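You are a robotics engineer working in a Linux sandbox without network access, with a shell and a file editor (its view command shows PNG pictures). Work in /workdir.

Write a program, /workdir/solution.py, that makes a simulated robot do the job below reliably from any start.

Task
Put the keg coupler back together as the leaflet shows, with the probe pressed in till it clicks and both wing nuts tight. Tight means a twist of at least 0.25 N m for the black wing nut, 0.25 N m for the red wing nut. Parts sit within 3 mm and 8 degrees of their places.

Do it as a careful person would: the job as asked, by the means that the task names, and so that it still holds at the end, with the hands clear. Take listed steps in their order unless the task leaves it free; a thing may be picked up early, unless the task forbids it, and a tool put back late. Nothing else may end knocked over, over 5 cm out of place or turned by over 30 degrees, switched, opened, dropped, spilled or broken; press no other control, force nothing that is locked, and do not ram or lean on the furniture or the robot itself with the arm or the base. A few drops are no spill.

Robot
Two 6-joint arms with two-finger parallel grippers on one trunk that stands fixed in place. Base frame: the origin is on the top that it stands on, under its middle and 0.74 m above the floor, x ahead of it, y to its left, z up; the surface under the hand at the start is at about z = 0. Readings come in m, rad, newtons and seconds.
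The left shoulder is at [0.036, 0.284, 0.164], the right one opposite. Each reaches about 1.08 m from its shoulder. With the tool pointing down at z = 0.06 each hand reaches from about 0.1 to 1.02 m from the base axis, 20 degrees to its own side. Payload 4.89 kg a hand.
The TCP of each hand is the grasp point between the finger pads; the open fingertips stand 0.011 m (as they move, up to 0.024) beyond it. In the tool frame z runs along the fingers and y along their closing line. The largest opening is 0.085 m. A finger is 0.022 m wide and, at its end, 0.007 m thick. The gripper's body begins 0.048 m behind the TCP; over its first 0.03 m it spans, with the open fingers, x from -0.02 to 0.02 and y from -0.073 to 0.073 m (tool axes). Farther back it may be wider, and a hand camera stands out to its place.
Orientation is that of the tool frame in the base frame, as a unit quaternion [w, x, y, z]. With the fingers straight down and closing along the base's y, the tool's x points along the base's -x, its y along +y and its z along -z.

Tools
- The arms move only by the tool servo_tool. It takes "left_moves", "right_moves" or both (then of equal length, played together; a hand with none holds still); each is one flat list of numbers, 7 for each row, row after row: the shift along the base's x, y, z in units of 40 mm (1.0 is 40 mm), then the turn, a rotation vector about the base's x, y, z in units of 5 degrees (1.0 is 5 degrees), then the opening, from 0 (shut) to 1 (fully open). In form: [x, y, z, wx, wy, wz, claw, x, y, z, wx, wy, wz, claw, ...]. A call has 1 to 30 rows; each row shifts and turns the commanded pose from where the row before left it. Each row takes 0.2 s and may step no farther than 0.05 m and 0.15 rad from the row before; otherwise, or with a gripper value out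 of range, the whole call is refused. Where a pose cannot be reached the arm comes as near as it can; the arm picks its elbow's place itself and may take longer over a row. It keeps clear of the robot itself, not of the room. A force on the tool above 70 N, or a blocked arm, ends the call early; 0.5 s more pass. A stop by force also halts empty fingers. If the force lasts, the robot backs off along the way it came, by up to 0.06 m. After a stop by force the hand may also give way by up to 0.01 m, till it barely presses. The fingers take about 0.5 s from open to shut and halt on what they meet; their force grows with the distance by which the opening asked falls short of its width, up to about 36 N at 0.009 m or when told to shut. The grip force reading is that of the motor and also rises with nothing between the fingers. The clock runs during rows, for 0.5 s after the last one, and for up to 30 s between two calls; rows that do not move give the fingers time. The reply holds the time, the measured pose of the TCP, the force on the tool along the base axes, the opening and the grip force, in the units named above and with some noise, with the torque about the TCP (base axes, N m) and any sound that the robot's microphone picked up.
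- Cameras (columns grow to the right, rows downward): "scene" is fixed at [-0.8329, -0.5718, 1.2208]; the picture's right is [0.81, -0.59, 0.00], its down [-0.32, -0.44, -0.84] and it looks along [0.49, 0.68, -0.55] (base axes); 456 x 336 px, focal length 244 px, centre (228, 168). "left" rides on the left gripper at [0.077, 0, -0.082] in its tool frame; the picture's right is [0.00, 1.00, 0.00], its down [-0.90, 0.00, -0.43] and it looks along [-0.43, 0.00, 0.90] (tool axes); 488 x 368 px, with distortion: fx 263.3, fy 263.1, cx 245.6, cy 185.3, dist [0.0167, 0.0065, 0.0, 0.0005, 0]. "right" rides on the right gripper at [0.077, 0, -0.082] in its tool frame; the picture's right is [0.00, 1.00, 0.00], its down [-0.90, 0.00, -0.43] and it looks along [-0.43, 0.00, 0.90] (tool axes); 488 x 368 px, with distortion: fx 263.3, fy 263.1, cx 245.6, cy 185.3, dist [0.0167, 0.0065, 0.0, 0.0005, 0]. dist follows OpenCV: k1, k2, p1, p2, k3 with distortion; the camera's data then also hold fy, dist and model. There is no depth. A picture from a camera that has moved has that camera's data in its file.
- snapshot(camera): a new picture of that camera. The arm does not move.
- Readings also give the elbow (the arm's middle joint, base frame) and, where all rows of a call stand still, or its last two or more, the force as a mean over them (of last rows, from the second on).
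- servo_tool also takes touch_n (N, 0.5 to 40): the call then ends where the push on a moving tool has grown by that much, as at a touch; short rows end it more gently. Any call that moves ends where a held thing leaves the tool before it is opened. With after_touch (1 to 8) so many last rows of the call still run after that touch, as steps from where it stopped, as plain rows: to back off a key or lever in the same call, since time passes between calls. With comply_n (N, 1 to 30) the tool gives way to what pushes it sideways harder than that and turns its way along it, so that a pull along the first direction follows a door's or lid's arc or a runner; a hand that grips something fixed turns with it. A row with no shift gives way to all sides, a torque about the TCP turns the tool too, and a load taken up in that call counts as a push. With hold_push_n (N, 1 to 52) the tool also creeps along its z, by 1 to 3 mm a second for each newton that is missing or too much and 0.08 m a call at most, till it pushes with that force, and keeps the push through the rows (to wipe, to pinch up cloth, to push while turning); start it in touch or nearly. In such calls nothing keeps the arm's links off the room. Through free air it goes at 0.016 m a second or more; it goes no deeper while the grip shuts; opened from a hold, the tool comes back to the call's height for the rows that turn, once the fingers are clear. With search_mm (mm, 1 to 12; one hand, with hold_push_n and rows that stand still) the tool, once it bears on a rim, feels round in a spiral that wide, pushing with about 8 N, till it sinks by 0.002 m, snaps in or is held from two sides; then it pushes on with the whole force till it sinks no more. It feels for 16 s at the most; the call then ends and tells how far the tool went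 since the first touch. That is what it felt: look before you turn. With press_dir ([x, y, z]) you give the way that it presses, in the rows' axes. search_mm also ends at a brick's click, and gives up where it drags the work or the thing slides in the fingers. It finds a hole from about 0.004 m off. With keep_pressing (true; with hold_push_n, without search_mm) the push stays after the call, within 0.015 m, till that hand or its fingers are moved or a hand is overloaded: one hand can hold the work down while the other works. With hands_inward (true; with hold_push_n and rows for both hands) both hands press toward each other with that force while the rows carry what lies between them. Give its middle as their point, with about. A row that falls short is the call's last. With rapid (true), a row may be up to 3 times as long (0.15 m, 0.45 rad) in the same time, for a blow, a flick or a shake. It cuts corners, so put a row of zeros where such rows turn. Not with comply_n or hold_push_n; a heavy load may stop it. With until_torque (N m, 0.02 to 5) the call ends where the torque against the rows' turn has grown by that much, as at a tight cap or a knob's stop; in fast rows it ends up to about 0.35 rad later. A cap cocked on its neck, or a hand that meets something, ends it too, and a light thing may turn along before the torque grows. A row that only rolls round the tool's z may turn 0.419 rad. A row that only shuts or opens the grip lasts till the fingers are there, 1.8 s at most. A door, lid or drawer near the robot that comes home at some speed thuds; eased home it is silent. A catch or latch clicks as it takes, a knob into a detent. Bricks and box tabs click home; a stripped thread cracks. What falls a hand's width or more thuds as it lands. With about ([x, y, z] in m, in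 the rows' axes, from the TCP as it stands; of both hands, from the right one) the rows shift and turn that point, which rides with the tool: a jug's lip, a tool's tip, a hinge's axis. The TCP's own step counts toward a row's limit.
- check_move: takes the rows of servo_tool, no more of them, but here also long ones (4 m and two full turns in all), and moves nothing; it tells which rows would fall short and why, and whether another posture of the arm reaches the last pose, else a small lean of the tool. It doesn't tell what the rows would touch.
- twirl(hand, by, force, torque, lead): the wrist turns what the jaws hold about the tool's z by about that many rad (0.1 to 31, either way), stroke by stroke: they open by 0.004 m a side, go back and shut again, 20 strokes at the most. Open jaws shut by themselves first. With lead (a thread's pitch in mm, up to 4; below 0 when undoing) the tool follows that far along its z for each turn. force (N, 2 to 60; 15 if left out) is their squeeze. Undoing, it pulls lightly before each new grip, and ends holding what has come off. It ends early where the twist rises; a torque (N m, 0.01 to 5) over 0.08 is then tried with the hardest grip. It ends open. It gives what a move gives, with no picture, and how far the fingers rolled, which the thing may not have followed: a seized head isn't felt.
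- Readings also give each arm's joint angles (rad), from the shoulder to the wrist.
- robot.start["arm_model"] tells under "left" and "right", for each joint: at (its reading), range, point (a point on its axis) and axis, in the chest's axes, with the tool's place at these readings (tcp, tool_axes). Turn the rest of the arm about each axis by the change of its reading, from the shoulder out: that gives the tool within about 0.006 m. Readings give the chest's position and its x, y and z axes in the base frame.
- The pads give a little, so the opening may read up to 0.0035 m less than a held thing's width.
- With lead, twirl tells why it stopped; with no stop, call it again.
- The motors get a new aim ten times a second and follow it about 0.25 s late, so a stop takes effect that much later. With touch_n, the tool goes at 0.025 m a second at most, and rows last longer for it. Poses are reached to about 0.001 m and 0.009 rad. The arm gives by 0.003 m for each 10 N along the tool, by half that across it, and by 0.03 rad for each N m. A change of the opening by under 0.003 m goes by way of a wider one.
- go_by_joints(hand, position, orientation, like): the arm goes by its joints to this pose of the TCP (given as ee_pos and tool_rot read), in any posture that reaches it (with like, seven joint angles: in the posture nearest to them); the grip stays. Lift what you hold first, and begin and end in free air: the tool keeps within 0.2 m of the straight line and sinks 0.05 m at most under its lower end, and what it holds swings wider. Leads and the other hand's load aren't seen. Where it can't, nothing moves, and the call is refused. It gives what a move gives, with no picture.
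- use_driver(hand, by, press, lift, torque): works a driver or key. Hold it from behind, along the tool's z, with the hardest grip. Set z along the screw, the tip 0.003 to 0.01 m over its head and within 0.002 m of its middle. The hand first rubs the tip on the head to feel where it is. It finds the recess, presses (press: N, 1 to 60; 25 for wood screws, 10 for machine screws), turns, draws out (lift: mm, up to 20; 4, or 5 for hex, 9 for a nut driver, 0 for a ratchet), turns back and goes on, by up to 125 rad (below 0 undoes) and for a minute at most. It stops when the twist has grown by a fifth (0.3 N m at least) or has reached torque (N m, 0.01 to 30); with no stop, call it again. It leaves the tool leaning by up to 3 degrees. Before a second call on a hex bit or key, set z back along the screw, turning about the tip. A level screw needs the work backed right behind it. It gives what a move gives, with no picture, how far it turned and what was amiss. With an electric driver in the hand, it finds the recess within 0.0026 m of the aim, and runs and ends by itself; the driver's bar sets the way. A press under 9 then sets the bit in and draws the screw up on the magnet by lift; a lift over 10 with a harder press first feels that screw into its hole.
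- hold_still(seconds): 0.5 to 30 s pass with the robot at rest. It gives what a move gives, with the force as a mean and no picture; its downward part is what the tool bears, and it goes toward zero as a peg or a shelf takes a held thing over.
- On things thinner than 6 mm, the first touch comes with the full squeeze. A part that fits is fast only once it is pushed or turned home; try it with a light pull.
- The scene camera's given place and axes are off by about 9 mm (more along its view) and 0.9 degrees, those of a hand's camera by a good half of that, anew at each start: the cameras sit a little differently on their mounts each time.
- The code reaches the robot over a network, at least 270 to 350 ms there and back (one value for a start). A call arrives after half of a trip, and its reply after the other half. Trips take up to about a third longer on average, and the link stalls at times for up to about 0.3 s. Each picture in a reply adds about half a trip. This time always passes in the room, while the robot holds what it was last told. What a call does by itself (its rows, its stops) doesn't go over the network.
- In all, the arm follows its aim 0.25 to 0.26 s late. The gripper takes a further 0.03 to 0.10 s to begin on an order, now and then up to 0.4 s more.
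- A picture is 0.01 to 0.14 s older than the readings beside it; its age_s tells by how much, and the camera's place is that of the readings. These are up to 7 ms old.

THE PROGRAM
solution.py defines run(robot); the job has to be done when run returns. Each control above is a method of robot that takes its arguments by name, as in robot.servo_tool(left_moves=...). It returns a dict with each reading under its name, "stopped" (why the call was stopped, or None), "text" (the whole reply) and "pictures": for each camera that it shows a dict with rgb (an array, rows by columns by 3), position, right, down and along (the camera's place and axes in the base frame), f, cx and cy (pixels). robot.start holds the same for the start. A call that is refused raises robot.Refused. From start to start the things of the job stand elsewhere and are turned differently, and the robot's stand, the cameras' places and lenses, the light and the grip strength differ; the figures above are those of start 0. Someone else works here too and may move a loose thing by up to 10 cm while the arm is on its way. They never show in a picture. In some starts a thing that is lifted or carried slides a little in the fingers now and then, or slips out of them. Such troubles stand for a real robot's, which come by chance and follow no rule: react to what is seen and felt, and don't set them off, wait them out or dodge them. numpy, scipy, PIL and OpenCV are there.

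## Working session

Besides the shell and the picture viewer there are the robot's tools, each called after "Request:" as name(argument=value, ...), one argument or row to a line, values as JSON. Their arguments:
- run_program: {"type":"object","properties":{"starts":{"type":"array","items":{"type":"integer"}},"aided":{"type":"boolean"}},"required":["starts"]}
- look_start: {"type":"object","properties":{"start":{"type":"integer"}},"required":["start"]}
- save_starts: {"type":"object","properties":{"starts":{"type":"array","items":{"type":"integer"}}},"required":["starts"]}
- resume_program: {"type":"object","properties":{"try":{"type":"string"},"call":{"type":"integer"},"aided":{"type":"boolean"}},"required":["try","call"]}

Start 0 reads:
clock: 0.0
left_ee_pos: [0.5236, 0.2018, 0.32]
left_tool_rot: [0.0, 0.0, 1.0, 0.0]
left_wrist_force: [0.5, -0.4, 0.5]
left_ft_torque: [-0.03, 0.03, 0.0]
left_width: 0.0852
left_grip_force: 0.0
left_joint angles: [0.176, 0.009, 0.0, 1.63, 1.639, 1.571, 0.176]
left_elbow: [0.0616, 0.4108, 0.5921]
right_ee_pos: [0.5339, -0.1719, 0.3485]
right_tool_rot: [0.0, 0.0, 1.0, 0.0]
right_wrist_force: [-0.3, 0.2, -0.1]
right_ft_torque: [0.03, -0.02, 0.0]
right_width: 0.0854
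right_grip_force: 0.2
right_joint angles: [0.229, 0.061, 0.0, 1.503, 1.564, 1.571, 0.229]
right_elbow: [0.0828, -0.4071, 0.5889]
chest position: [-0.0001, -0.0, 0.1641]
chest axes: [[1.0, 0.0, 0.0], [0.0, 1.0, 0.0], [0.0, 0.0, 1.0]]
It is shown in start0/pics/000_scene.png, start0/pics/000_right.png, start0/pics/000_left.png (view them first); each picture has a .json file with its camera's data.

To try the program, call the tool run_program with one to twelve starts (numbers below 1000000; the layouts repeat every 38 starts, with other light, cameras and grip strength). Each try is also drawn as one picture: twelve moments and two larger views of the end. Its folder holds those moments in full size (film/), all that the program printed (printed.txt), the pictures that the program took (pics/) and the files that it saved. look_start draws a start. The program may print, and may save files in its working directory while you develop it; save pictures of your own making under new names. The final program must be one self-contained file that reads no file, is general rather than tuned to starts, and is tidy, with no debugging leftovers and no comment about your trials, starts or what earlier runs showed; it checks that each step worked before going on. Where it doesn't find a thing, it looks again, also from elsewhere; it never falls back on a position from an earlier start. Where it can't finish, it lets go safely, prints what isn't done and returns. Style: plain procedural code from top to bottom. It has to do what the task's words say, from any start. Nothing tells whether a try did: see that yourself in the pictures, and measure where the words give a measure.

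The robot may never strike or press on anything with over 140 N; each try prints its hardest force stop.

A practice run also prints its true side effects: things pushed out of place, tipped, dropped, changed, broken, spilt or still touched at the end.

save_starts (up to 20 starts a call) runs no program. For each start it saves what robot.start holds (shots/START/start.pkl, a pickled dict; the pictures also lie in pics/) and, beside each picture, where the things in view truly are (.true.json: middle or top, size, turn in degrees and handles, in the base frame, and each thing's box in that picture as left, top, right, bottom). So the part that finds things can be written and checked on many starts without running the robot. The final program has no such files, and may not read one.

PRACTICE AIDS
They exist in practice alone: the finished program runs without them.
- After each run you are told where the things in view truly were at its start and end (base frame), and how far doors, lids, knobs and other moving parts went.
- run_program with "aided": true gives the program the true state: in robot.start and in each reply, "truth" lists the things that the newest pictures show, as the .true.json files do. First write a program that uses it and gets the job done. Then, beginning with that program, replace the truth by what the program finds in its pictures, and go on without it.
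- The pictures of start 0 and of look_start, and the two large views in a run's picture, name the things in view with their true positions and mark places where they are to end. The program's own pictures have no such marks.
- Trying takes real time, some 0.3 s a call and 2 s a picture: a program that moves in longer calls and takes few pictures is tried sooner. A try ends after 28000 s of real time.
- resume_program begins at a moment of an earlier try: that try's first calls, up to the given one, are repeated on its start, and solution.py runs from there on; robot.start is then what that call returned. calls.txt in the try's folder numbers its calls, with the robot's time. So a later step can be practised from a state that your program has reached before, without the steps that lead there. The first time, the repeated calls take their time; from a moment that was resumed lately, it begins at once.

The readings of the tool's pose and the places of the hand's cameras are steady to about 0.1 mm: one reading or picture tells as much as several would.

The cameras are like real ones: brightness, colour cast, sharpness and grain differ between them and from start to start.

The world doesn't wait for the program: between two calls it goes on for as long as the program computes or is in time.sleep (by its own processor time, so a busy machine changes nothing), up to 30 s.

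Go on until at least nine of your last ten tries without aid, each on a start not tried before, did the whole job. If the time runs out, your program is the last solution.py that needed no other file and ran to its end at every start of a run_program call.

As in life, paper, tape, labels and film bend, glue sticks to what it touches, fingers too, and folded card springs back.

```bash
cd /workdir; ls -laR . | head -50; cat start0/pics/*.json; nproc; free -g; python3 -c "import cv2, scipy, numpy; print(cv2.__version__, scipy.__version__, numpy.__version__)"; pip list 2>/dev/null
```

```text
.:
total 16
drwxr-xr-x  4 agent agent 4096 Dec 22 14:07 .
drwxr-xr-x 22 root  root  4096 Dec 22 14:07 ..
drwxr-xr-x  2 agent agent 4096 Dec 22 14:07 pics
drwxr-xr-x  3 agent agent 4096 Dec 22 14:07 start0

./pics:
total 8
drwxr-xr-x 2 agent agent 4096 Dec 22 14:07 .
drwxr-xr-x 4 agent agent 4096 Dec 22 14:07 ..

./start0:
total 12
drwxr-xr-x 3 agent agent 4096 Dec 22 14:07 .
drwxr-xr-x 4 agent agent 4096 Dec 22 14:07 ..
drwxr-xr-x 2 agent agent 4096 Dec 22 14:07 pics

./start0/pics:
total 720
drwxr-xr-x 2 agent agent   4096 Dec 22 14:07 .
drwxr-xr-x 3 agent agent   4096 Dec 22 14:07 ..
-rw-r--r-- 1 agent agent    263 Jan  1  1970 000_left.json
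-rw-r--r-- 1 agent agent 233805 Jan  1  1970 000_left.png
-rw-r--r-- 1 agent agent    269 Jan  1  1970 000_right.json
-rw-r--r-- 1 agent agent 208434 Jan  1  1970 000_right.png
-rw-r--r-- 1 agent agent    199 Jan  1  1970 000_scene.json
-rw-r--r-- 1 agent agent 268462 Jan  1  1970 000_scene.png
{"position": [0.4458, 0.2009, 0.4012], "right": [-0.0002, 1.0, -0.0], "down": [0.9029, 0.0002, 0.43], "along": [0.43, 0.0001, -0.9029], "f": 263.3, "cx": 245.6, "cy": 185.3, "fy": 263.1, "dist": [0.0167, 0.0065, 0.0, 0.0005, 0], "model": "radial", "age_s": 0.022}{"position": [0.4579, -0.1728, 0.4296], "right": [-0.0002, 1.0, 0.0004], "down": [0.903, -0.0001, 0.4297], "along": [0.4297, 0.0004, -0.903], "f": 263.3, "cx": 245.6, "cy": 185.3, "fy": 263.1, "dist": [0.0167, 0.0065, 0.0, 0.0005, 0], "model": "radial", "age_s": 0.017}{"position": [-0.8329, -0.5718, 1.2208], "right": [0.8107, -0.5854, 0.0], "down": [-0.3213, -0.4449, -0.836], "along": [0.4894, 0.6777, -0.5488], "f": 244.2, "cx": 228.0, "cy": 168.0, "age_s": 0.035}2
               total        used        free      shared  buff/cache   available
Mem:               3           0           3           0           0           3
Swap:              0           0           0
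4.12.0 1.16.1 2.3.5
```

View /workdir/start0/pics/000_scene.png

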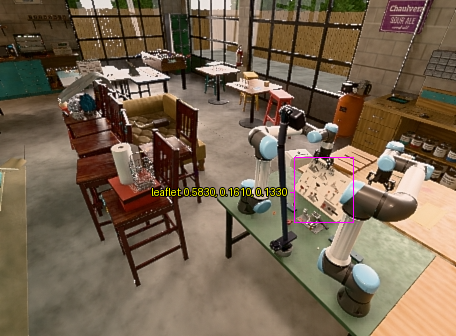

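View /workdir/start0/pics/000_right.png

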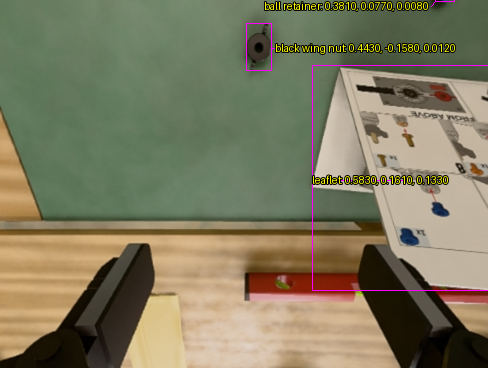

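View /workdir/start0/pics/000_left.png

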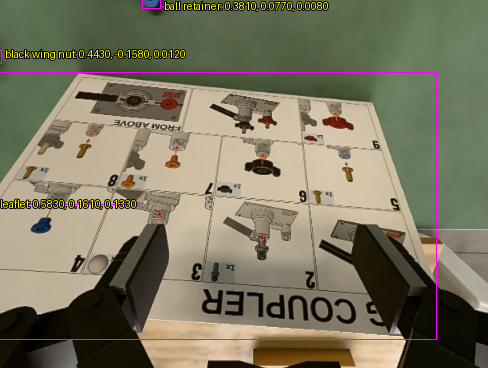

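Request:
save_starts(
  starts=[0,1,2,3,4,5,6,7,8,9,10,11,12,13,14,15,16,17,18,19],
)

```text
shots/0: start.pkl, pics/000_scene.true.json, pics/000_right.true.json, pics/000_left.true.json
shots/1: start.pkl, pics/000_scene.true.json, pics/000_right.true.json, pics/000_left.true.json
shots/2: start.pkl, pics/000_scene.true.json, pics/000_right.true.json, pics/000_left.true.json
shots/3: start.pkl, pics/000_scene.true.json, pics/000_right.true.json, pics/000_left.true.json
shots/4: start.pkl, pics/000_scene.true.json, pics/000_right.true.json, pics/000_left.true.json
shots/5: start.pkl, pics/000_scene.true.json, pics/000_right.true.json, pics/000_left.true.json
shots/6: start.pkl, pics/000_scene.true.json, pics/000_right.true.json, pics/000_left.true.json
shots/7: start.pkl, pics/000_scene.true.json, pics/000_right.true.json, pics/000_left.true.json
shots/8: start.pkl, pics/000_scene.true.json, pics/000_right.true.json, pics/000_left.true.json
shots/9: start.pkl, pics/000_scene.true.json, pics/000_right.true.json, pics/000_left.true.json
shots/10: start.pkl, pics/000_scene.true.json, pics/000_right.true.json, pics/000_left.true.json
shots/11: start.pkl, pics/000_scene.true.json, pics/000_right.true.json, pics/000_left.true.json
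shots/12: start.pkl, pics/000_scene.true.json, pics/000_right.true.json, pics/000_left.true.json
shots/13: start.pkl, pics/000_scene.true.json, pics/000_right.true.json, pics/000_left.true.json
shots/14: start.pkl, pics/000_scene.true.json, pics/000_right.true.json, pics/000_left.true.json
shots/15: start.pkl, pics/000_scene.true.json, pics/000_right.true.json, pics/000_left.true.json
shots/16: start.pkl, pics/000_scene.true.json, pics/000_right.true.json, pics/000_left.true.json
shots/17: start.pkl, pics/000_scene.true.json, pics/000_right.true.json, pics/000_left.true.json
shots/18: start.pkl, pics/000_scene.true.json, pics/000_right.true.json, pics/000_left.true.json
shots/19: start.pkl, pics/000_scene.true.json, pics/000_right.true.json, pics/000_left.true.json
```

Request:
look_start(
  start=1,
)

```text
clock: 0.0
left_ee_pos: [0.473, 0.0456, 0.3904]
left_tool_rot: [0.001, 0.0, 1.0, 0.0]
left_wrist_force: [0.6, 0.3, 0.7]
left_ft_torque: [-0.03, 0.02, -0.02]
left_width: 0.0852
left_grip_force: 0.0
left_joint angles: [0.494, 0.12, 0.0, 1.332, 1.454, 1.571, 0.494]
left_elbow: [0.1043, 0.3928, 0.5882]
right_ee_pos: [0.473, -0.3865, 0.3204]
right_tool_rot: [0.001, -0.001, 1.0, -0.002]
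right_wrist_force: [0.3, 0.4, 0.4]
right_ft_torque: [0.01, 0.01, 0.0]
right_width: 0.0852
right_grip_force: 0.1
right_joint angles: [-0.248, -0.237, 0.0, 1.847, 1.611, 1.573, -0.248]
right_elbow: [-0.0351, -0.3901, 0.5784]
chest position: [-0.0001, 0.0002, 0.1639]
chest axes: [[1.0, 0.0004, 0.0], [-0.0004, 1.0, 0.0], [0.0, 0.0, 1.0]]
pictures: runs/002_start1/pics/000_scene.png, runs/002_start1/pics/000_right.png, runs/002_start1/pics/000_left.png
```

```bash
cd /workdir; ls shots/0 shots/0/pics; for f in shots/0/pics/*.true.json; do echo $f; cat $f; echo; done; python3 -c "
import pickle
d=pickle.load(open('shots/0/start.pkl','rb'))
for k,v in d.items():
    if k=='pictures':
        for c,p in v.items(): print(c,{a:(b if a!='rgb' else b.shape) for a,b in p.items()})
    else: print(k,':',v)
"
```

```text
shots/0:
pics
start.pkl

shots/0/pics:
000_left.json
000_left.png
000_left.true.json
000_right.json
000_right.png
000_right.true.json
000_scene.json
000_scene.png
000_scene.true.json
shots/0/pics/000_left.true.json
{"time_s": 0.0, "things": [{"name": "ball retainer", "centre": [0.381, 0.077, 0.008], "size": [0.021, 0.021, 0.015], "yaw": 91.0, "tilt": 0, "foot_top_z": [0.0, 0.015], "box": [142, -2, 160, 8]}, {"name": "black wing nut", "centre": [0.443, -0.158, 0.012], "size": [0.058, 0.034, 0.024], "yaw": 160.0, "tilt": 0, "foot_top_z": [0.0, 0.024], "box": [-2, 50, 1, 63]}, {"name": "leaflet", "centre": [0.583, 0.161, 0.133], "size": [0.42, 0.193, 0.265], "yaw": -95.0, "tilt": 0, "foot_top_z": [0.0, 0.265], "box": [-3, 72, 436, 339]}]}
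shots/0/pics/000_right.true.json
{"time_s": 0.0, "things": [{"name": "ball retainer", "centre": [0.381, 0.077, 0.008], "size": [0.021, 0.021, 0.015], "yaw": 91.0, "tilt": 0, "foot_top_z": [0.0, 0.015], "box": [435, -4, 454, 1]}, {"name": "black wing nut", "centre": [0.443, -0.158, 0.012], "size": [0.058, 0.034, 0.024], "yaw": 160.0, "tilt": 0, "foot_top_z": [0.0, 0.024], "box": [246, 23, 271, 70]}, {"name": "leaflet", "centre": [0.583, 0.161, 0.133], "size": [0.42, 0.193, 0.265], "yaw": -95.0, "tilt": 0, "foot_top_z": [0.0, 0.265], "box": [312, 65, 494, 290]}]}
shots/0/pics/000_scene.true.json
{"time_s": 0.0, "things": [{"name": "ball retainer", "centre": [0.381, 0.077, 0.008], "size": [0.021, 0.021, 0.015], "yaw": 91.0, "tilt": 0, "foot_top_z": [0.0, 0.015]}, {"name": "black wing nut", "centre": [0.443, -0.158, 0.012], "size": [0.058, 0.034, 0.024], "yaw": 160.0, "tilt": 0, "foot_top_z": [0.0, 0.024]}, {"name": "leaflet", "centre": [0.583, 0.161, 0.133], "size": [0.42, 0.193, 0.265], "yaw": -95.0, "tilt": 0, "foot_top_z": [0.0, 0.265], "box": [294, 157, 353, 222]}]}
stopped : None
text : clock: 0.0
left_ee_pos: [0.5236, 0.2018, 0.32]
left_tool_rot: [0.0, 0.0, 1.0, 0.0]
left_wrist_force: [0.5, -0.4, 0.5]
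left_ft_torque: [-0.03, 0.03, 0.0]
left_width: 0.0852
left_grip_force: 0.0
left_joint angles: [0.176, 0.009, 0.0, 1.63, 1.639, 1.571, 0.176]
left_elbow: [0.0616, 0.4108, 0.5921]
right_ee_pos: [0.5339, -0.1719, 0.3485]
right_tool_rot: [0.0, 0.0, 1.0, 0.0]
right_wrist_force: [-0.3, 0.2, -0.1]
right_ft_torque: [0.03, -0.02, 0.0]
right_width: 0.0854
right_grip_force: 0.2
right_joint angles: [0.229, 0.061, 0.0, 1.503, 1.564, 1.571, 0.229]
right_elbow: [0.0828, -0.4071, 0.5889]
chest position: [-0.0001, -0.0, 0.1641]
chest axes: [[1.0, 0.0, 0.0], [0.0, 1.0, 0.0], [0.0, 0.0, 1.0]]
clock : 0.0
left_ee_pos : [0.5236, 0.2018, 0.32]
left_tool_rot : [0.0, 0.0, 1.0, 0.0]
left_wrist_force : [0.5, -0.4, 0.5]
left_ft_torque : [-0.03, 0.03, 0.0]
left_width : 0.0852
left_grip_force : 0.0
left_joint angles : [0.176, 0.009, 0.0, 1.63, 1.639, 1.571, 0.176]
left_elbow : [0.0616, 0.4108, 0.5921]
right_ee_pos : [0.5339, -0.1719, 0.3485]
right_tool_rot : [0.0, 0.0, 1.0, 0.0]
right_wrist_force : [-0.3, 0.2, -0.1]
right_ft_torque : [0.03, -0.02, 0.0]
right_width : 0.0854
right_grip_force : 0.2
right_joint angles : [0.229, 0.061, 0.0, 1.503, 1.564, 1.571, 0.229]
right_elbow : [0.0828, -0.4071, 0.5889]
chest position : [-0.0001, -0.0, 0.1641]
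chest axes : [[1.0, 0.0, 0.0], [0.0, 1.0, 0.0], [0.0, 0.0, 1.0]]
scene {'position': array([-0.8329, -0.5718,  1.2208]), 'right': array([ 0.8107, -0.5854,  0.    ]), 'down': array([-0.3213, -0.4449, -0.836 ]), 'along': array([ 0.4894,  0.6777, -0.5488]), 'f': 244.2, 'cx': 228.0, 'cy': 168.0, 'age_s': 0.035, 'rgb': (336, 456, 3)}
right {'position': array([ 0.4579, -0.1728,  0.4296]), 'right': array([-2.e-04,  1.e+00,  4.e-04]), 'down': array([ 9.030e-01, -1.000e-04,  4.297e-01]), 'along': array([ 4.297e-01,  4.000e-04, -9.030e-01]), 'f': 263.3, 'cx': 245.6, 'cy': 185.3, 'fy': 263.1, 'dist': array([0.0167, 0.0065, 0.    , 0.0005, 0.    ]), 'model': 'radial', 'age_s': 0.017, 'rgb': (368, 488, 3)}
left {'position': array([0.4458, 0.2009, 0.4012]), 'right': array([-2.e-04,  1.e+00, -0.e+00]), 'down': array([9.029e-01, 2.000e-04, 4.300e-01]), 'along': array([ 4.300e-01,  1.000e-04, -9.029e-01]), 'f': 263.3, 'cx': 245.6, 'cy': 185.3, 'fy': 263.1, 'dist': array([0.0167, 0.0065, 0.    , 0.0005, 0.    ]), 'model': 'radial', 'age_s': 0.022, 'rgb': (368, 488, 3)}
arm_model : {'left': {'at': [0.17558, 0.00838, 0.0, 1.63084, 1.63886, 1.5708, 0.17558], 'range': [[-2.96706, 2.96706], [-1.65806, 1.95477], [0.0, 0.0], [0.03491, 2.86234], [-1.15192, 4.76475], [-2.96706, 2.96706], [-3.05433, 3.05433]], 'point': [[0.06, 0.42, 0.0], [0.0359, 0.2841, 0.0], [0.0359, 0.2841, 0.0], [0.0623, 0.4125, 0.425], [0.4473, 0.3442, 0.3983], [0.4252, 0.2191, 0.3983], [0.5236, 0.2017, 0.2982]], 'axis': [[0.0, 0.0, -1.0], [0.1746, 0.9846, 0.0], [0.0, 0.0, 0.0], [0.1746, 0.9846, 0.0], [-0.1746, -0.9846, 0.0], [0.9846, -0.1746, -0.0002], [0.0002, 0.0001, 1.0]], 'slides': [False, False, False, False, False, False, False], 'tcp': [0.5236, 0.2017, 0.1562], 'tool_axes': [[-1.0, 0.0, 0.0002], [0.0, 1.0, -0.0001], [-0.0002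, -0.0001, -1.0]]}, 'right': {'at': [0.22899, 0.06126, 0.0, 1.50343, 1.56451, 1.57062, 0.22899], 'range': [[-2.96706, 2.96706], [-1.65806, 1.95477], [0.0, 0.0], [0.03491, 2.86234], [-1.15192, 4.76475], [-2.96706, 2.96706], [-3.05433, 3.05433]], 'point': [[0.06, -0.42, 0.0], [0.0287, -0.2856, 0.0], [0.0287, -0.2856, 0.0], [0.0838, -0.4073, 0.4242], [0.4655, -0.3183, 0.4266], [0.4367, -0.1946, 0.4266], [0.5341, -0.1719, 0.3266]], 'axis': [[0.0, 0.0, 1.0], [-0.227, 0.9739, 0.0], [0.0, 0.0, 0.0], [-0.227, 0.9739, 0.0], [0.227, -0.9739, 0.0], [-0.9739, -0.227, 0.0001], [-0.0002, 0.0001, -1.0]], 'slides': [False, False, False, False, False, False, False], 'tcp': [0.5341, -0.1719, 0.1846], 'tool_axes': [[-1.0, 0.0, 0.0002], [0.0, 1.0, 0.0001], [-0.0002, 0.0001, -1.0]]}}
```

```bash
cd /workdir; python3 -c "
import json,glob,pickle
for s in range(20):
    d={}
    for f in glob.glob(f'shots/{s}/pics/*.true.json'):
        j=json.load(open(f))
        t=j if isinstance(j,list) else j.get('things',j)
        for o in t: d[o['name']]=o
    p=pickle.load(open(f'shots/{s}/start.pkl','rb'))
    print(s,p['left_ee_pos'],p['right_ee_pos'])
    for n,o in d.items(): print('   ',{k:v for k,v in o.items() if k!='box'})
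" | head -150
```

```text
0 [0.5236, 0.2018, 0.32] [0.5339, -0.1719, 0.3485]
    {'name': 'ball retainer', 'centre': [0.381, 0.077, 0.008], 'size': [0.021, 0.021, 0.015], 'yaw': 91.0, 'tilt': 0, 'foot_top_z': [0.0, 0.015]}
    {'name': 'black wing nut', 'centre': [0.443, -0.158, 0.012], 'size': [0.058, 0.034, 0.024], 'yaw': 160.0, 'tilt': 0, 'foot_top_z': [0.0, 0.024]}
    {'name': 'leaflet', 'centre': [0.583, 0.161, 0.133], 'size': [0.42, 0.193, 0.265], 'yaw': -95.0, 'tilt': 0, 'foot_top_z': [0.0, 0.265]}
1 [0.473, 0.0456, 0.3904] [0.473, -0.3865, 0.3204]
    {'name': 'ball retainer', 'centre': [0.412, -0.303, 0.008], 'size': [0.021, 0.021, 0.015], 'yaw': 118.0, 'tilt': 0, 'foot_top_z': [0.0, 0.015]}
    {'name': 'brass tailpiece', 'centre': [0.387, -0.387, 0.018], 'size': [0.021, 0.021, 0.037], 'yaw': -180.0, 'tilt': 0, 'foot_top_z': [0.0, 0.037]}
    {'name': 'gas check valve', 'centre': [0.39, 0.159, 0.011], 'size': [0.021, 0.021, 0.021], 'yaw': -170.0, 'tilt': 0, 'foot_top_z': [0.0, 0.021]}
    {'name': 'coupler probe', 'centre': [0.12, -0.077, 0.04], 'size': [0.036, 0.026, 0.08], 'yaw': 117.0, 'tilt': 0, 'foot_top_z': [0.0, 0.08]}
    {'name': 'leaflet', 'centre': [0.617, -0.046, 0.133], 'size': [0.42, 0.193, 0.265], 'yaw': -91.0, 'tilt': 0, 'foot_top_z': [0.0, 0.265]}
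2 [0.5583, 0.0555, 0.3223] [0.4632, -0.5223, 0.3125]
    {'name': 'brass tailpiece', 'centre': [0.379, -0.41, 0.018], 'size': [0.021, 0.021, 0.037], 'yaw': -21.0, 'tilt': 0, 'foot_top_z': [0.0, 0.037]}
    {'name': 'coupler probe', 'centre': [0.354, -0.237, 0.04], 'size': [0.036, 0.026, 0.08], 'yaw': 28.0, 'tilt': 0, 'foot_top_z': [0.0, 0.08]}
    {'name': 'red wing nut', 'centre': [0.433, -0.045, 0.012], 'size': [0.058, 0.034, 0.024], 'yaw': -167.0, 'tilt': 0, 'foot_top_z': [0.0, 0.024]}
    {'name': 'leaflet', 'centre': [0.603, -0.074, 0.133], 'size': [0.42, 0.193, 0.265], 'yaw': -87.0, 'tilt': 0, 'foot_top_z': [0.0, 0.265]}
3 [0.5449, 0.1346, 0.288] [0.5763, -0.2813, 0.3841]
    {'name': 'red wing nut', 'centre': [0.402, 0.052, 0.012], 'size': [0.058, 0.034, 0.024], 'yaw': -45.0, 'tilt': 0, 'foot_top_z': [0.0, 0.024]}
    {'name': 'leaflet', 'centre': [0.582, -0.043, 0.133], 'size': [0.42, 0.193, 0.265], 'yaw': -97.0, 'tilt': 0, 'foot_top_z': [0.0, 0.265]}
    {'name': 'spirit level', 'centre': [0.85, 0.0, 0.046], 'size': [0.45, 0.022, 0.052], 'yaw': 90.0, 'tilt': 0, 'foot_top_z': [0.02, 0.072]}
4 [0.5596, 0.0417, 0.3142] [0.5392, -0.3459, 0.2983]
    {'name': 'leaflet', 'centre': [0.526, 0.052, 0.133], 'size': [0.42, 0.193, 0.265], 'yaw': -93.0, 'tilt': 0, 'foot_top_z': [0.0, 0.265]}
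    {'name': 'spirit level', 'centre': [0.8, 0.1, 0.046], 'size': [0.45, 0.022, 0.052], 'yaw': 90.0, 'tilt': 0, 'foot_top_z': [0.02, 0.072]}
5 [0.5594, -0.0423, 0.3284] [0.549, -0.5551, 0.2838]
    {'name': 'coupler probe', 'centre': [0.413, -0.255, 0.04], 'size': [0.036, 0.026, 0.08], 'yaw': -101.0, 'tilt': 0, 'foot_top_z': [0.0, 0.08]}
    {'name': 'red wing nut', 'centre': [0.406, 0.012, 0.012], 'size': [0.058, 0.034, 0.024], 'yaw': 146.0, 'tilt': 0, 'foot_top_z': [0.0, 0.024]}
    {'name': 'leaflet', 'centre': [0.592, 0.02, 0.133], 'size': [0.42, 0.193, 0.265], 'yaw': -98.0, 'tilt': 0, 'foot_top_z': [0.0, 0.265]}
    {'name': 'spirit level', 'centre': [0.85, 0.0, 0.046], 'size': [0.45, 0.022, 0.052], 'yaw': 90.0, 'tilt': 0, 'foot_top_z': [0.02, 0.072]}
6 [0.5646, 0.3675, 0.3828] [0.5817, -0.1454, 0.2946]
    {'name': 'black wing nut', 'centre': [0.176, 0.039, 0.012], 'size': [0.058, 0.034, 0.024], 'yaw': 135.0, 'tilt': 0, 'foot_top_z': [0.0, 0.024]}
    {'name': 'red wing nut', 'centre': [0.108, -0.059, 0.012], 'size': [0.058, 0.034, 0.024], 'yaw': -180.0, 'tilt': 0, 'foot_top_z': [0.0, 0.024]}
    {'name': 'leaflet', 'centre': [0.508, 0.134, 0.133], 'size': [0.42, 0.193, 0.265], 'yaw': -97.0, 'tilt': 0, 'foot_top_z': [0.0, 0.265]}
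    {'name': 'spirit level', 'centre': [0.8, 0.05, 0.046], 'size': [0.45, 0.022, 0.052], 'yaw': 90.0, 'tilt': 0, 'foot_top_z': [0.02, 0.072]}
7 [0.5691, 0.2588, 0.3712] [0.5224, -0.2043, 0.3492]
    {'name': 'brass tailpiece', 'centre': [0.398, 0.004, 0.018], 'size': [0.021, 0.021, 0.037], 'yaw': -20.0, 'tilt': 0, 'foot_top_z': [0.0, 0.037]}
    {'name': 'black wing nut', 'centre': [0.402, 0.129, 0.012], 'size': [0.058, 0.034, 0.024], 'yaw': -160.0, 'tilt': 0, 'foot_top_z': [0.0, 0.024]}
    {'name': 'leaflet', 'centre': [0.572, 0.07, 0.133], 'size': [0.42, 0.193, 0.265], 'yaw': -94.0, 'tilt': 0, 'foot_top_z': [0.0, 0.265]}
8 [0.5553, 0.0801, 0.3421] [0.5927, -0.4121, 0.352]
    {'name': 'leaflet', 'centre': [0.517, 0.101, 0.133], 'size': [0.42, 0.193, 0.265], 'yaw': -93.0, 'tilt': 0, 'foot_top_z': [0.0, 0.265]}
    {'name': 'spirit level', 'centre': [0.8, 0.0, 0.046], 'size': [0.45, 0.022, 0.052], 'yaw': 90.0, 'tilt': 0, 'foot_top_z': [0.02, 0.072]}
9 [0.5931, 0.1586, 0.3033] [0.589, -0.366, 0.3314]
    {'name': 'coupler probe', 'centre': [0.404, -0.31, 0.04], 'size': [0.036, 0.026, 0.08], 'yaw': 140.0, 'tilt': 0, 'foot_top_z': [0.0, 0.08]}
    {'name': 'black wing nut', 'centre': [0.307, 0.129, 0.012], 'size': [0.058, 0.034, 0.024], 'yaw': -77.0, 'tilt': 0, 'foot_top_z': [0.0, 0.024]}
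    {'name': 'leaflet', 'centre': [0.48, 0.083, 0.133], 'size': [0.42, 0.193, 0.265], 'yaw': -98.0, 'tilt': 0, 'foot_top_z': [0.0, 0.265]}
    {'name': 'spirit level', 'centre': [0.75, 0.05, 0.046], 'size': [0.45, 0.022, 0.052], 'yaw': 90.0, 'tilt': 0, 'foot_top_z': [0.02, 0.072]}
10 [0.5607, 0.0208, 0.3372] [0.46, -0.5197, 0.3428]
    {'name': 'black wing nut', 'centre': [0.4, -0.147, 0.012], 'size': [0.058, 0.034, 0.024], 'yaw': -43.0, 'tilt': 0, 'foot_top_z': [0.0, 0.024]}
    {'name': 'leaflet', 'centre': [0.588, 0.015, 0.133], 'size': [0.42, 0.193, 0.265], 'yaw': -95.0, 'tilt': 0, 'foot_top_z': [0.0, 0.265]}
    {'name': 'spirit level', 'centre': [0.85, 0.0, 0.046], 'size': [0.45, 0.022, 0.052], 'yaw': 90.0, 'tilt': 0, 'foot_top_z': [0.02, 0.072]}
11 [0.4684, 0.0766, 0.3711] [0.488, -0.2771, 0.388]
    {'name': 'ball retainer', 'centre': [0.321, -0.164, 0.008], 'size': [0.021, 0.021, 0.015], 'yaw': -81.0, 'tilt': 0, 'foot_top_z': [0.0, 0.015]}
    {'name': 'gas check valve', 'centre': [0.348, 0.199, 0.011], 'size': [0.021, 0.021, 0.021], 'yaw': 95.0, 'tilt': 0, 'foot_top_z': [0.0, 0.021]}
    {'name': 'coupler probe', 'centre': [0.068, -0.099, 0.04], 'size': [0.036, 0.026, 0.08], 'yaw': 68.0, 'tilt': 0, 'foot_top_z': [0.0, 0.08]}
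    {'name': 'black wing nut', 'centre': [0.382, -0.119, 0.012], 'size': [0.058, 0.034, 0.024], 'yaw': 129.0, 'tilt': 0, 'foot_top_z': [0.0, 0.024]}
    {'name': 'red wing nut', 'centre': [0.13, 0.103, 0.012], 'size': [0.058, 0.034, 0.024], 'yaw': -141.0, 'tilt': 0, 'foot_top_z': [0.0, 0.024]}
    {'name': 'leaflet', 'centre': [0.552, 0.086, 0.133], 'size': [0.42, 0.193, 0.265], 'yaw': -93.0, 'tilt': 0, 'foot_top_z': [0.0, 0.265]}
12 [0.5463, 0.318, 0.3425] [0.5408, -0.1489, 0.3371]
    {'name': 'leaflet', 'centre': [0.478, 0.102, 0.133], 'size': [0.42, 0.193, 0.265], 'yaw': -85.0, 'tilt': 0, 'foot_top_z': [0.0, 0.265]}
    {'name': 'spirit level', 'centre': [0.75, 0.05, 0.046], 'size': [0.45, 0.022, 0.052], 'yaw': 90.0, 'tilt': 0, 'foot_top_z': [0.02, 0.072]}
13 [0.3857, -0.0454, 0.3397] [0.5406, -0.5946, 0.3275]
    {'name': 'brass tailpiece', 'centre': [0.252, -0.085, 0.018], 'size': [0.021, 0.021, 0.037], 'yaw': 7.0, 'tilt': 0, 'foot_top_z': [0.0, 0.037]}
    {'name': 'coupler probe', 'centre': [0.242, -0.322, 0.04], 'size': [0.036, 0.026, 0.08], 'yaw': -88.0, 'tilt': 0, 'foot_top_z': [0.0, 0.08]}
    {'name': 'black wing nut', 'centre': [0.056, -0.129, 0.012], 'size': [0.058, 0.034, 0.024], 'yaw': 25.0, 'tilt': 0, 'foot_top_z': [0.0, 0.024]}
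    {'name': 'red wing nut', 'centre': [0.318, 0.265, 0.012], 'size': [0.058, 0.034, 0.024], 'yaw': -176.0, 'tilt': 0, 'foot_top_z': [0.0, 0.024]}
    {'name': 'leaflet', 'centre': [0.559, -0.18, 0.133], 'size': [0.42, 0.193, 0.265], 'yaw': -99.0, 'tilt': 0, 'foot_top_z': [0.0, 0.265]}
14 [0.5581, 0.0594, 0.3272] [0.4735, -0.3014, 0.3732]
    {'name': 'brass tailpiece', 'centre': [0.409, -0.108, 0.018], 'size': [0.021, 0.021, 0.037], 'yaw': -160.0, 'tilt': 0, 'foot_top_z': [0.0, 0.037]}
    {'name': 'leaflet', 'centre': [0.584, -0.038, 0.133], 'size': [0.42, 0.193, 0.265], 'yaw': -97.0, 'tilt': 0, 'foot_top_z': [0.0, 0.265]}
    {'name': 'spirit level', 'centre': [0.85, 0.05, 0.046], 'size': [0.45, 0.022, 0.052], 'yaw': 90.0, 'tilt': 0, 'foot_top_z': [0.02, 0.072]}
15 [0.5589, 0.0467, 0.3452] [0.5353, -0.4962, 0.3111]
    {'name': 'check ball', 'centre': [0.4, -0.219, 0.006], 'size': [0.012, 0.012, 0.012], 'yaw': -108.0, 'tilt': 0, 'foot_top_z': [0.0, 0.012]}
    {'name': 'brass tailpiece', 'centre': [0.288, 0.23, 0.018], 'size': [0.021, 0.021, 0.037], 'yaw': -95.0, 'tilt': 0, 'foot_top_z': [0.0, 0.037]}
    {'name': 'black wing nut', 'centre': [0.139, -0.125, 0.012], 'size': [0.058, 0.034, 0.024], 'yaw': -56.0, 'tilt': 0, 'foot_top_z': [0.0, 0.024]}
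    {'name': 'red wing nut', 'centre': [0.378, -0.165, 0.012], 'size': [0.058, 0.034, 0.024], 'yaw': -8.0, 'tilt': 0, 'foot_top_z': [0.0, 0.024]}
    {'name': 'leaflet', 'centre': [0.576, -0.031, 0.133], 'size': [0.42, 0.193, 0.265], 'yaw': -94.0, 'tilt': 0, 'foot_top_z': [0.0, 0.265]}
    {'name': 'spirit level', 'centre': [0.85, -0.05, 0.046], 'size': [0.45, 0.022, 0.052], 'yaw': 90.0, 'tilt': 0, 'foot_top_z': [0.02, 0.072]}
16 [0.5737, 0.3152, 0.3234] [0.5492, -0.1139, 0.3212]
    {'name': 'red wing nut', 'centre': [0.439, 0.106, 0.012], 'size': [0.058, 0.034, 0.024], 'yaw': -115.0, 'tilt': 0, 'foot_top_z': [0.0, 0.024]}
    {'name': 'leaflet', 'centre': [0.615, 0.1, 0.133], 'size': [0.42, 0.193, 0.265], 'yaw': -91.0, 'tilt': 0, 'foot_top_z': [0.0, 0.265]}
    {'name': 'spirit level', 'centre': [0.85, 0.1, 0.046], 'size': [0.45, 0.022, 0.052], 'yaw': 90.0, 'tilt': 0, 'foot_top_z': [0.02, 0.072]}
17 [0.3848, -0.0534, 0.3104] [0.3992, -0.4492, 0.3802]
    {'name': 'ball retainer', 'centre': [0.413, -0.065, 0.008], 'size': [0.021, 0.021, 0.015], 'yaw': 100.0, 'tilt': 0, 'foot_top_z': [0.0, 0.015]}
    {'name': 'gas check valve', 'centre': [0.385, -0.062, 0.007], 'size': [0.021, 0.021, 0.021], 'yaw': -127.0, 'tilt': 70, 'foot_top_z': [-0.01, 0.023]}
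    {'name': 'black wing nut', 'centre': [0.423, -0.32, 0.012], 'size': [0.058, 0.034, 0.024], 'yaw': -148.0, 'tilt': 0, 'foot_top_z': [0.0, 0.024]}
    {'name': 'leaflet', 'centre': [0.592, -0.005, 0.133], 'size': [0.42, 0.193, 0.265], 'yaw': -87.0, 'tilt': 0, 'foot_top_z': [0.0, 0.265]}
18 [0.558, 0.0565, 0.3443] [0.5733, -0.5664, 0.3437]
    {'name': 'coupler probe', 'centre': [0.431, -0.038, 0.04], 'size': [0.036, 0.026, 0.08], 'yaw': 155.0, 'tilt': 0, 'foot_top_z': [0.0, 0.08]}
    {'name': 'leaflet', 'centre': [0.589, 0.012, 0.133], 'size': [0.42, 0.193, 0.265], 'yaw': -84.0, 'tilt': 0, 'foot_top_z': [0.0, 0.265]}
    {'name': 'spirit level', 'centre': [0.85, 0.05, 0.046], 'size': [0.45, 0.022, 0.052], 'yaw': 90.0, 'tilt': 0, 'foot_top_z': [0.02, 0.072]}
19 [0.5432, 0.14, 0.3085] [0.6264, -0.3929, 0.3571]
    {'name': 'coupler probe', 'centre': [0.317, -0.014, 0.04], 'size': [0.036, 0.026, 0.08], 'yaw': 97.0, 'tilt': 0, 'foot_top_z': [0.0, 0.08]}
    {'name': 'leaflet', 'centre': [0.53, 0.113, 0.133], 'size': [0.42, 0.193, 0.265], 'yaw': -85.0, 'tilt': 0, 'foot_top_z': [0.0, 0.265]}
    {'name': 'spirit level', 'centre': [0.8, 0.1, 0.046], 'size': [0.45, 0.022, 0.052], 'yaw': 90.0, 'tilt': 0, 'foot_top_z': [0.02, 0.072]}
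```

```bash
mkdir -p /workdir/dev; cd /workdir; cat > dev/base.py <<'EOF'
import numpy as np, cv2, pickle, json
from scipy.spatial.transform import Rotation as Rot

DOWN = np.array([[-1., 0, 0], [0, 1, 0], [0, 0, -1]])
S = {}

def rz(a): return Rot.from_rotvec([0, 0, a]).as_matrix()
def ry(a): return Rot.from_rotvec([0, a, 0]).as_matrix()
def rx(a): return Rot.from_rotvec([a, 0, 0]).as_matrix()
def qmat(q): return Rot.from_quat([q[1], q[2], q[3], q[0]]).as_matrix()
def pose(h):
    r = S['r']
    return np.array(r[h + '_ee_pos']), qmat(r[h + '_tool_rot'])
def init(robot):
    S['robot'] = robot; S['r'] = robot.start; S['n'] = 0
    S['claw'] = {h: min(1.0, robot.start[h + '_width'] / 0.085) for h in ('left', 'right')}
def move(h, p, R=None, claw=None, step=0.045, astep=0.14, **kw):
    p0, R0 = pose(h)
    if R is None: R = R0
    if claw is not None: S['claw'][h] = claw
    d = np.array(p) - p0
    w = Rot.from_matrix(R @ R0.T).as_rotvec()
    n = int(max(1, np.ceil(np.linalg.norm(d) / step), np.ceil(np.linalg.norm(w) / astep)))
    row = list(d / n / 0.04) + list(np.degrees(w) / n / 5) + [S['claw'][h]]
    while n > 0:
        k = min(n, 30); n -= k
        S['r'] = S['robot'].servo_tool(**{h + '_moves': [float(x) for x in row] * k}, **kw)
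        if S['r']['stopped']:
            print('stopped', S['r']['stopped']); break
    return S['r']
def snap(h, name):
    r = S['robot'].snapshot(camera=h)
    p = r['pictures'][h]
    d = dict(p); d['truth'] = r.get('truth'); d['tcp'] = S['r'].get(h + '_ee_pos'); d['rot'] = S['r'].get(h + '_tool_rot')
    pickle.dump(d, open(name + '.pkl', 'wb'))
    cv2.imwrite(name + '.png', p['rgb'][:, :, ::-1])
    return r
def cam_to(h, cpos, R):
    return move(h, np.array(cpos) - R @ np.array([0.077, 0, -0.082]), R)
EOF
cat > dev/e1.py <<'EOF'
def run(robot):
    init(robot)
    print(robot.start['truth'])
    lf = [t for t in robot.start['truth'] if t['name']=='leaflet'] if isinstance(robot.start['truth'], list) else [t for t in robot.start['truth']['things'] if t['name']=='leaflet']
    lx, ly, _ = lf[0]['centre']
    R = ry(np.radians(25.4)) @ DOWN
    r = move('right', [0.3, -0.35, 0.35], DOWN)
    print(r['text'], r.keys(), r['pictures'].keys())
    cam_to('left', [0.25, ly, 0.45], R)
    r = snap('left', 'over_l'); print(r['text']); print(r['truth'])
    cam_to('right', [0.25, -0.25, 0.45], R)
    r = snap('right', 'over_r'); print(r['truth'])
    move('right', [0.3, -0.45, 0.35], DOWN)
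    R = ry(np.radians(-25)) @ DOWN
    for i, dy in enumerate((0.12, 0, -0.12)):
        for j, z in enumerate((0.30, 0.2)):
            cam_to('left', [lx - 0.22 - (0.3 - z) * 0.35, ly + dy, z + 0.03], R)
            r = snap('left', f'leaf{i}{j}')
    print(r['text'])
EOF
cat dev/base.py dev/e1.py > solution.py
```

```text
(no output)
```

Request:
run_program(
  starts=[0],
  aided=true,
)

```text
start 0: the program ran to its end; ended at 23 s after 18 calls; force stops 0; side effects: none; picture: runs/003_start0/film.png
truly, at the start (base frame, m): ball retainer middle [0.381, 0.077, 0.008], turned 91.0 degrees; black wing nut middle [0.443, -0.158, 0.012], turned 160.0 degrees; leaflet middle [0.583, 0.161, 0.133], turned -95.0 degrees
truly, at the end (base frame, m): ball retainer middle [0.381, 0.077, 0.008], turned 91.0 degrees; coupler probe middle [0.224, -0.261, 0.04], turned 153.0 degrees; black wing nut middle [0.443, -0.158, 0.012], turned 160.0 degrees; leaflet middle [0.583, 0.161, 0.133], turned -95.0 degrees; spirit level middle [0.85, 0.05, 0.046], turned 90.0 degrees
'yaw': -154.0, 'tilt': 0, 'foot_top_z': [0.0, 0.012]}, {'name': 'ball retainer', 'centre': [0.381, 0.077, 0.008], 'size': [0.021, 0.021, 0.015], 'yaw': 91.0, 'tilt': 0, 'foot_top_z': [0.0, 0.015]}, {'name': 'brass tailpiece', 'centre': [0.268, 0.015, 0.023], 'size': [0.021, 0.021, 0.037], 'yaw': 31.0, 'tilt': 0, 'foot_top_z': [0.005, 0.042]}, {'name': 'gas check valve', 'centre': [0.168, 0.257, 0.011], 'size': [0.021, 0.021, 0.021], 'yaw': 72.0, 'tilt': 0, 'foot_top_z': [0.0, 0.021]}, {'name': 'brass tailpiece', 'centre': [0.355, 0.24, 0.018], 'size': [0.021, 0.021, 0.037], 'yaw': -172.0, 'tilt': 0, 'foot_top_z': [0.0, 0.037]}, {'name': 'coupler probe', 'centre': [0.224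, -0.261, 0.04], 'size': [0.036, 0.026, 0.08], 'yaw': 153.0, 'tilt': 0, 'foot_top_z': [0.0, 0.08]}, {'name': 'black wing nut', 'centre': [0.443, -0.158, 0.012], 'size': [0.058, 0.034, 0.024], 'yaw': 160.0, 'tilt': 0, 'foot_top_z': [0.0, 0.024]}, {'name': 'red wing nut', 'centre': [0.19, 0.141, 0.012], 'size': [0.058, 0.034, 0.024], 'yaw': -30.0, 'tilt': 0, 'foot_top_z': [0.0, 0.024]}, {'name': 'leaflet', 'centre': [0.583, 0.161, 0.133], 'size': [0.42, 0.193, 0.265], 'yaw': -95.0, 'tilt': 0, 'foot_top_z': [0.0, 0.265]}]
[{'name': 'check ball', 'centre': [0.18, -0.114, 0.006], 'size': [0.012, 0.012, 0.012], 'yaw': -154.0, 'tilt': 0, 'foot_top_z': [0.0, 0.012]}, {'name': 'ball retainer', 'centre': [0.381, 0.077, 0.008], 'size': [0.021, 0.021, 0.015], 'yaw': 91.0, 'tilt': 0, 'foot_top_z': [0.0, 0.015]}, {'name': 'brass tailpiece', 'centre': [0.268, 0.015, 0.023], 'size': [0.021, 0.021, 0.037], 'yaw': 31.0, 'tilt': 0, 'foot_top_z': [0.005, 0.042]}, {'name': 'gas check valve', 'centre': [0.168, 0.257, 0.011], 'size': [0.021, 0.021, 0.021], 'yaw': 72.0, 'tilt': 0, 'foot_top_z': [0.0, 0.021]}, {'name': 'brass tailpiece', 'centre': [0.355, 0.24, 0.018], 'size': [0.021, 0.021, 0.037], 'yaw': -172.0, 'tilt': 0, 'foot_top_z': [0.0, 0.037]}, {'name': 'coupler probe', 'centre': [0.224, -0.261, 0.04], 'size': [0.036, 0.026, 0.08], 'yaw': 153.0, 'tilt': 0, 'foot_top_z': [0.0, 0.08]}, {'name': 'black wing nut', 'centre': [0.443, -0.158, 0.012], 'size': [0.058, 0.034, 0.024], 'yaw': 160.0, 'tilt': 0, 'foot_top_z': [0.0, 0.024]}, {'name': 'red wing nut', 'centre': [0.19, 0.141, 0.012], 'size': [0.058, 0.034, 0.024], 'yaw': -30.0, 'tilt': 0, 'foot_top_z': [0.0, 0.024]}, {'name': 'leaflet', 'centre': [0.583, 0.161, 0.133], 'size': [0.42, 0.193, 0.265], 'yaw': -95.0, 'tilt': 0, 'foot_top_z':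 [0.0, 0.265]}]
taken
```

```bash
cd /workdir; ls -R runs/003_start0 | head -70; head -c 3500 runs/003_start0/printed.txt; cat runs/003_start0/calls.txt
```

```text
runs/003_start0:
calls.txt
film
film.png
leaf00.pkl
leaf00.png
leaf01.pkl
leaf01.png
leaf10.pkl
leaf10.png
leaf11.pkl
leaf11.png
leaf20.pkl
leaf20.png
leaf21.pkl
leaf21.png
over_l.pkl
over_l.png
over_r.pkl
over_r.png
pics
printed.txt
solution.py

runs/003_start0/film:
00_0s.png
01_0s.png
02_5s.png
03_5s.png
04_5s.png
05_12s.png
06_12s.png
07_19s.png
08_19s.png
09_19s.png
10_23s.png
11_23s.png

runs/003_start0/pics:
000_left.json
000_left.png
000_right.json
000_right.png
000_scene.json
000_scene.png
003_left.json
003_left.png
006_right.json
006_right.png
010_left.json
010_left.png
012_left.json
012_left.png
014_left.json
014_left.png
017_left.json
017_left.png
019_left.json
019_left.png
021_left.json
021_left.png
[{'name': 'ball retainer', 'centre': [0.381, 0.077, 0.008], 'size': [0.021, 0.021, 0.015], 'yaw': 91.0, 'tilt': 0, 'foot_top_z': [0.0, 0.015]}, {'name': 'black wing nut', 'centre': [0.443, -0.158, 0.012], 'size': [0.058, 0.034, 0.024], 'yaw': 160.0, 'tilt': 0, 'foot_top_z': [0.0, 0.024]}, {'name': 'leaflet', 'centre': [0.583, 0.161, 0.133], 'size': [0.42, 0.193, 0.265], 'yaw': -95.0, 'tilt': 0, 'foot_top_z': [0.0, 0.265]}]
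clock: 2.9
left_ee_pos: [0.5236, 0.2018, 0.3199]
left_tool_rot: [0.0, 0.0, 1.0, 0.0]
left_wrist_force: [0.6, -0.8, 0.0]
left_ft_torque: [-0.01, 0.01, 0.0]
left_width: 0.0852
left_grip_force: 0.0
left_joint angles: [0.176, 0.009, 0.0, 1.63, 1.639, 1.571, 0.176]
left_elbow: [0.0616, 0.4108, 0.5921]
right_ee_pos: [0.3025, -0.352, 0.3499]
right_tool_rot: [0.0, 0.0, 1.0, 0.0]
right_wrist_force: [-0.3, -0.1, 0.7]
right_ft_torque: [0.0, 0.0, 0.03]
right_width: 0.0854
right_grip_force: 0.0
right_joint angles: [-0.288, -0.677, 0.0, 1.998, 1.319, 1.571, -0.288]
right_elbow: [-0.1934, -0.3364, 0.496]
right joints allow a turn about the tool's z of: [3.316, -2.618]
chest position: [-0.0001, -0.0, 0.1641]
chest axes: [[1.0, 0.0, 0.0], [0.0, 1.0, 0.0], [0.0, 0.0, 1.0]] dict_keys(['stopped', 'text', 'clock', 'left_ee_pos', 'left_tool_rot', 'left_wrist_force', 'left_ft_torque', 'left_width', 'left_grip_force', 'left_joint angles', 'left_elbow', 'right_ee_pos', 'right_tool_rot', 'right_wrist_force', 'right_ft_torque', 'right_width', 'right_grip_force', 'right_joint angles', 'right_elbow', "right joints allow a turn about the tool's z of", 'chest position', 'chest axes', 'truth', 'pictures']) dict_keys([])
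taken
[{'name': 'check ball', 'centre': [0.18, -0.114, 0.006], 'size': [0.012, 0.012, 0.012], 'yaw': -154.0, 'tilt': 0, 'foot_top_z': [0.0, 0.012]}, {'name': 'ball retainer', 'centre': [0.381, 0.077, 0.008], 'size': [0.021, 0.021, 0.015], 'yaw': 91.0, 'tilt': 0, 'foot_top_z': [0.0, 0.015]}, {'name': 'brass tailpiece', 'centre': [0.268, 0.015, 0.023], 'size': [0.021, 0.021, 0.037], 'yaw': 31.0, 'tilt': 0, 'foot_top_z': [0.005, 0.042]}, {'name': 'gas check valve', 'centre': [0.168, 0.257, 0.011], 'size': [0.021, 0.021, 0.021], 'yaw': 72.0, 'tilt': 0, 'foot_top_z': [0.0, 0.021]}, {'name': 'brass tailpiece', 'centre': [0.355, 0.24, 0.018], 'size': [0.021, 0.021, 0.037], 'yaw': -172.0, 'tilt': 0, 'foot_top_z': [0.0, 0.037]}, {'name': 'coupler probe', 'centre': [0.224, -0.261, 0.04], 'size': [0.036, 0.026, 0.08], 'yaw': 153.0, 'tilt': 0, 'foot_top_z': [0.0, 0.08]}, {'name': 'black wing nut', 'centre': [0.443, -0.158, 0.012], 'size': [0.058, 0.034, 0.024], 'yaw': 160.0, 'tilt': 0, 'foot_top_z': [0.0, 0.024]}, {'name': 'red wing nut', 'centre': [0.19, 0.141, 0.012], 'size': [0.058, 0.034, 0.024], 'yaw': -30.0, 'tilt': 0, 'foot_top_z': [0.0, 0.024]}, {'name': 'leaflet', 'centre': [0.583, 0.161, 0.133], 'size': [0.42, 0.193, 0.265], 'yaw': -95.0, 'tilt': 0, 'foot_top_z': [0.0, 0.265]}]
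[{'name': 'check ball', 'centre': [0.18, -0.114, 0.006], 'size': [0.012, 0.012, 0.012], 'yaw': -154.0, 'tilt': 0, 'foot_top_z': [0.0, 0.012]}, {'name': 'ball retainer', 'centre': [0.381, 0.077, 0.008], 'size': [0.021, 0.021, 0.015], 'yaw': 91.0, 'tilt': 0, 'foot_top_z': [0.0, 0.015]}, {'name': 'brass tailpiece', 'centre': [0.268, 0.015, 0.023], 'size': [0.021, 0.021, 0.037], 'yaw': 31.0, 'tilt': 0, 'foot_top_z': [0.005, 0.042]}, {'name': 'gas check valve', 'centre': [0.168, 0.257, 0.011], 'size': [0.021, 0.021, 0.021], 'yaw': 72.0, 'tilt': 0, 'foot_top_z': [0.0,1 2.9 s servo_tool
2 5.0 s servo_tool
3 5.3 s snapshot
4 7.1 s servo_tool
5 7.4 s snapshot
6 10.3 s servo_tool
7 12.5 s servo_tool
8 12.8 s snapshot
9 14.4 s servo_tool
10 14.8 s snapshot
11 16.7 s servo_tool
12 17.0 s snapshot
13 18.6 s servo_tool
14 18.9 s snapshot
15 20.9 s servo_tool
16 21.2 s snapshot
17 22.8 s servo_tool
18 23.1 s snapshot
```

View /workdir/runs/003_start0/film.png

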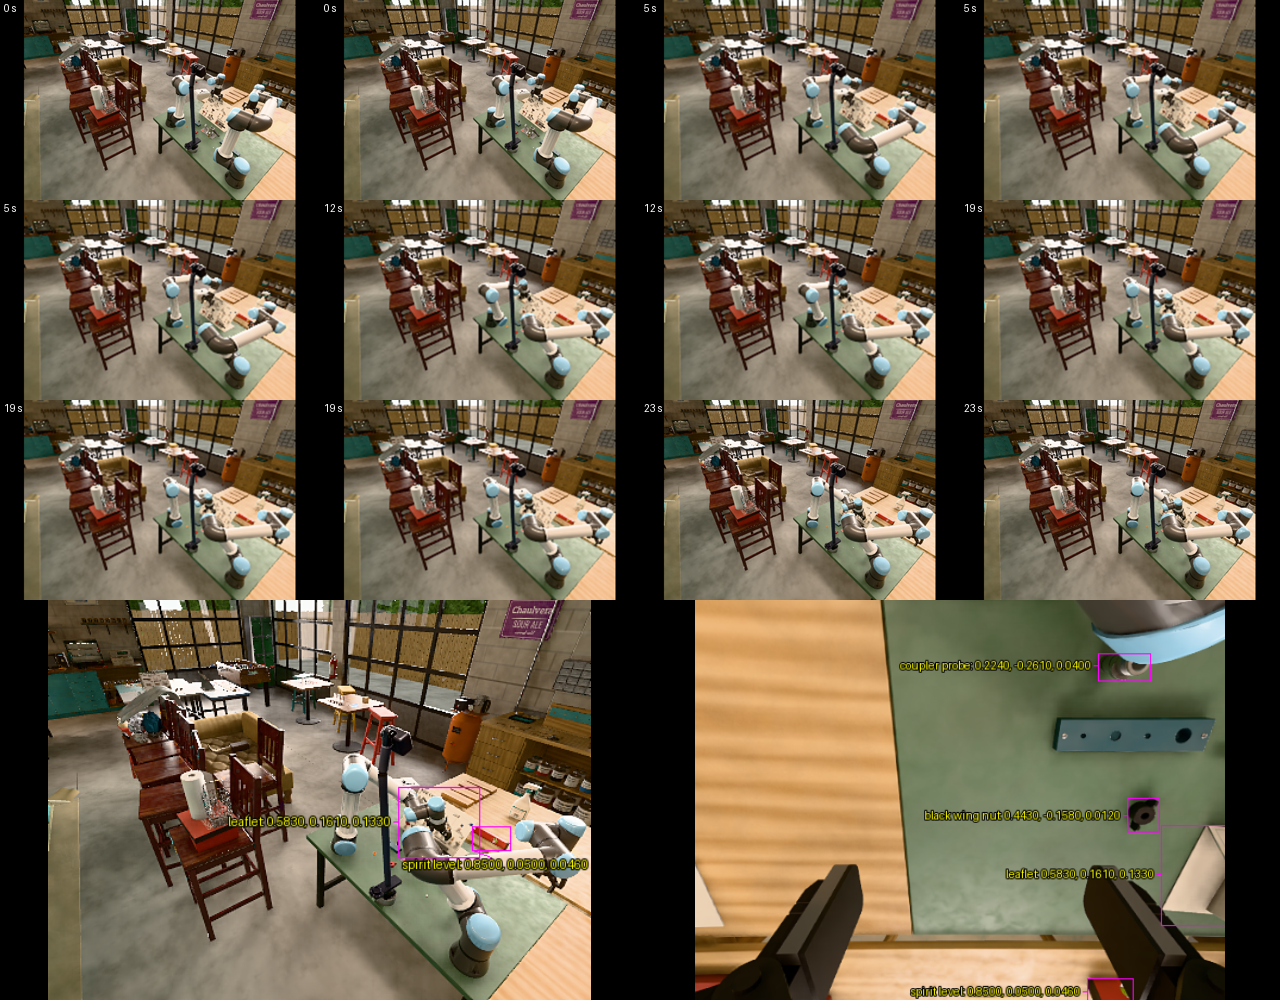

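```bash
cd /workdir; mkdir -p v; cat > dev/mont.py <<'EOF'
import sys, cv2, numpy as np
# usage: mont.py out cols scale rot files...
out, cols, sc, rot = sys.argv[1], int(sys.argv[2]), float(sys.argv[3]), int(sys.argv[4])
ims = []
for f in sys.argv[5:]:
    im = cv2.imread(f)
    if rot: im = im[::-1, ::-1]
    im = cv2.resize(im, None, fx=sc, fy=sc, interpolation=cv2.INTER_CUBIC if sc > 1 else cv2.INTER_AREA)
    cv2.putText(im, '/'.join(f.split('/')[-2:])[-34:], (3, 12), 0, 0.4, (0, 255, 255), 1)
    ims.append(im)
H = max(i.shape[0] for i in ims); W = max(i.shape[1] for i in ims)
rows = (len(ims) + cols - 1) // cols
M = np.zeros((rows * H, cols * W, 3), np.uint8)
for k, im in enumerate(ims):
    M[k // cols * H:k // cols * H + im.shape[0], k % cols * W:k % cols * W + im.shape[1]] = im
cv2.imwrite(out, M)
EOF
R=runs/003_start0; python3 dev/mont.py v/a.png 2 1.8 1 $R/over_l.png $R/over_r.png;  python3 dev/mont.py v/b.png 3 1.3 1 $R/leaf00.png $R/leaf10.png $R/leaf20.png $R/leaf01.png $R/leaf11.png $R/leaf21.png
```

```text
(no output)
```

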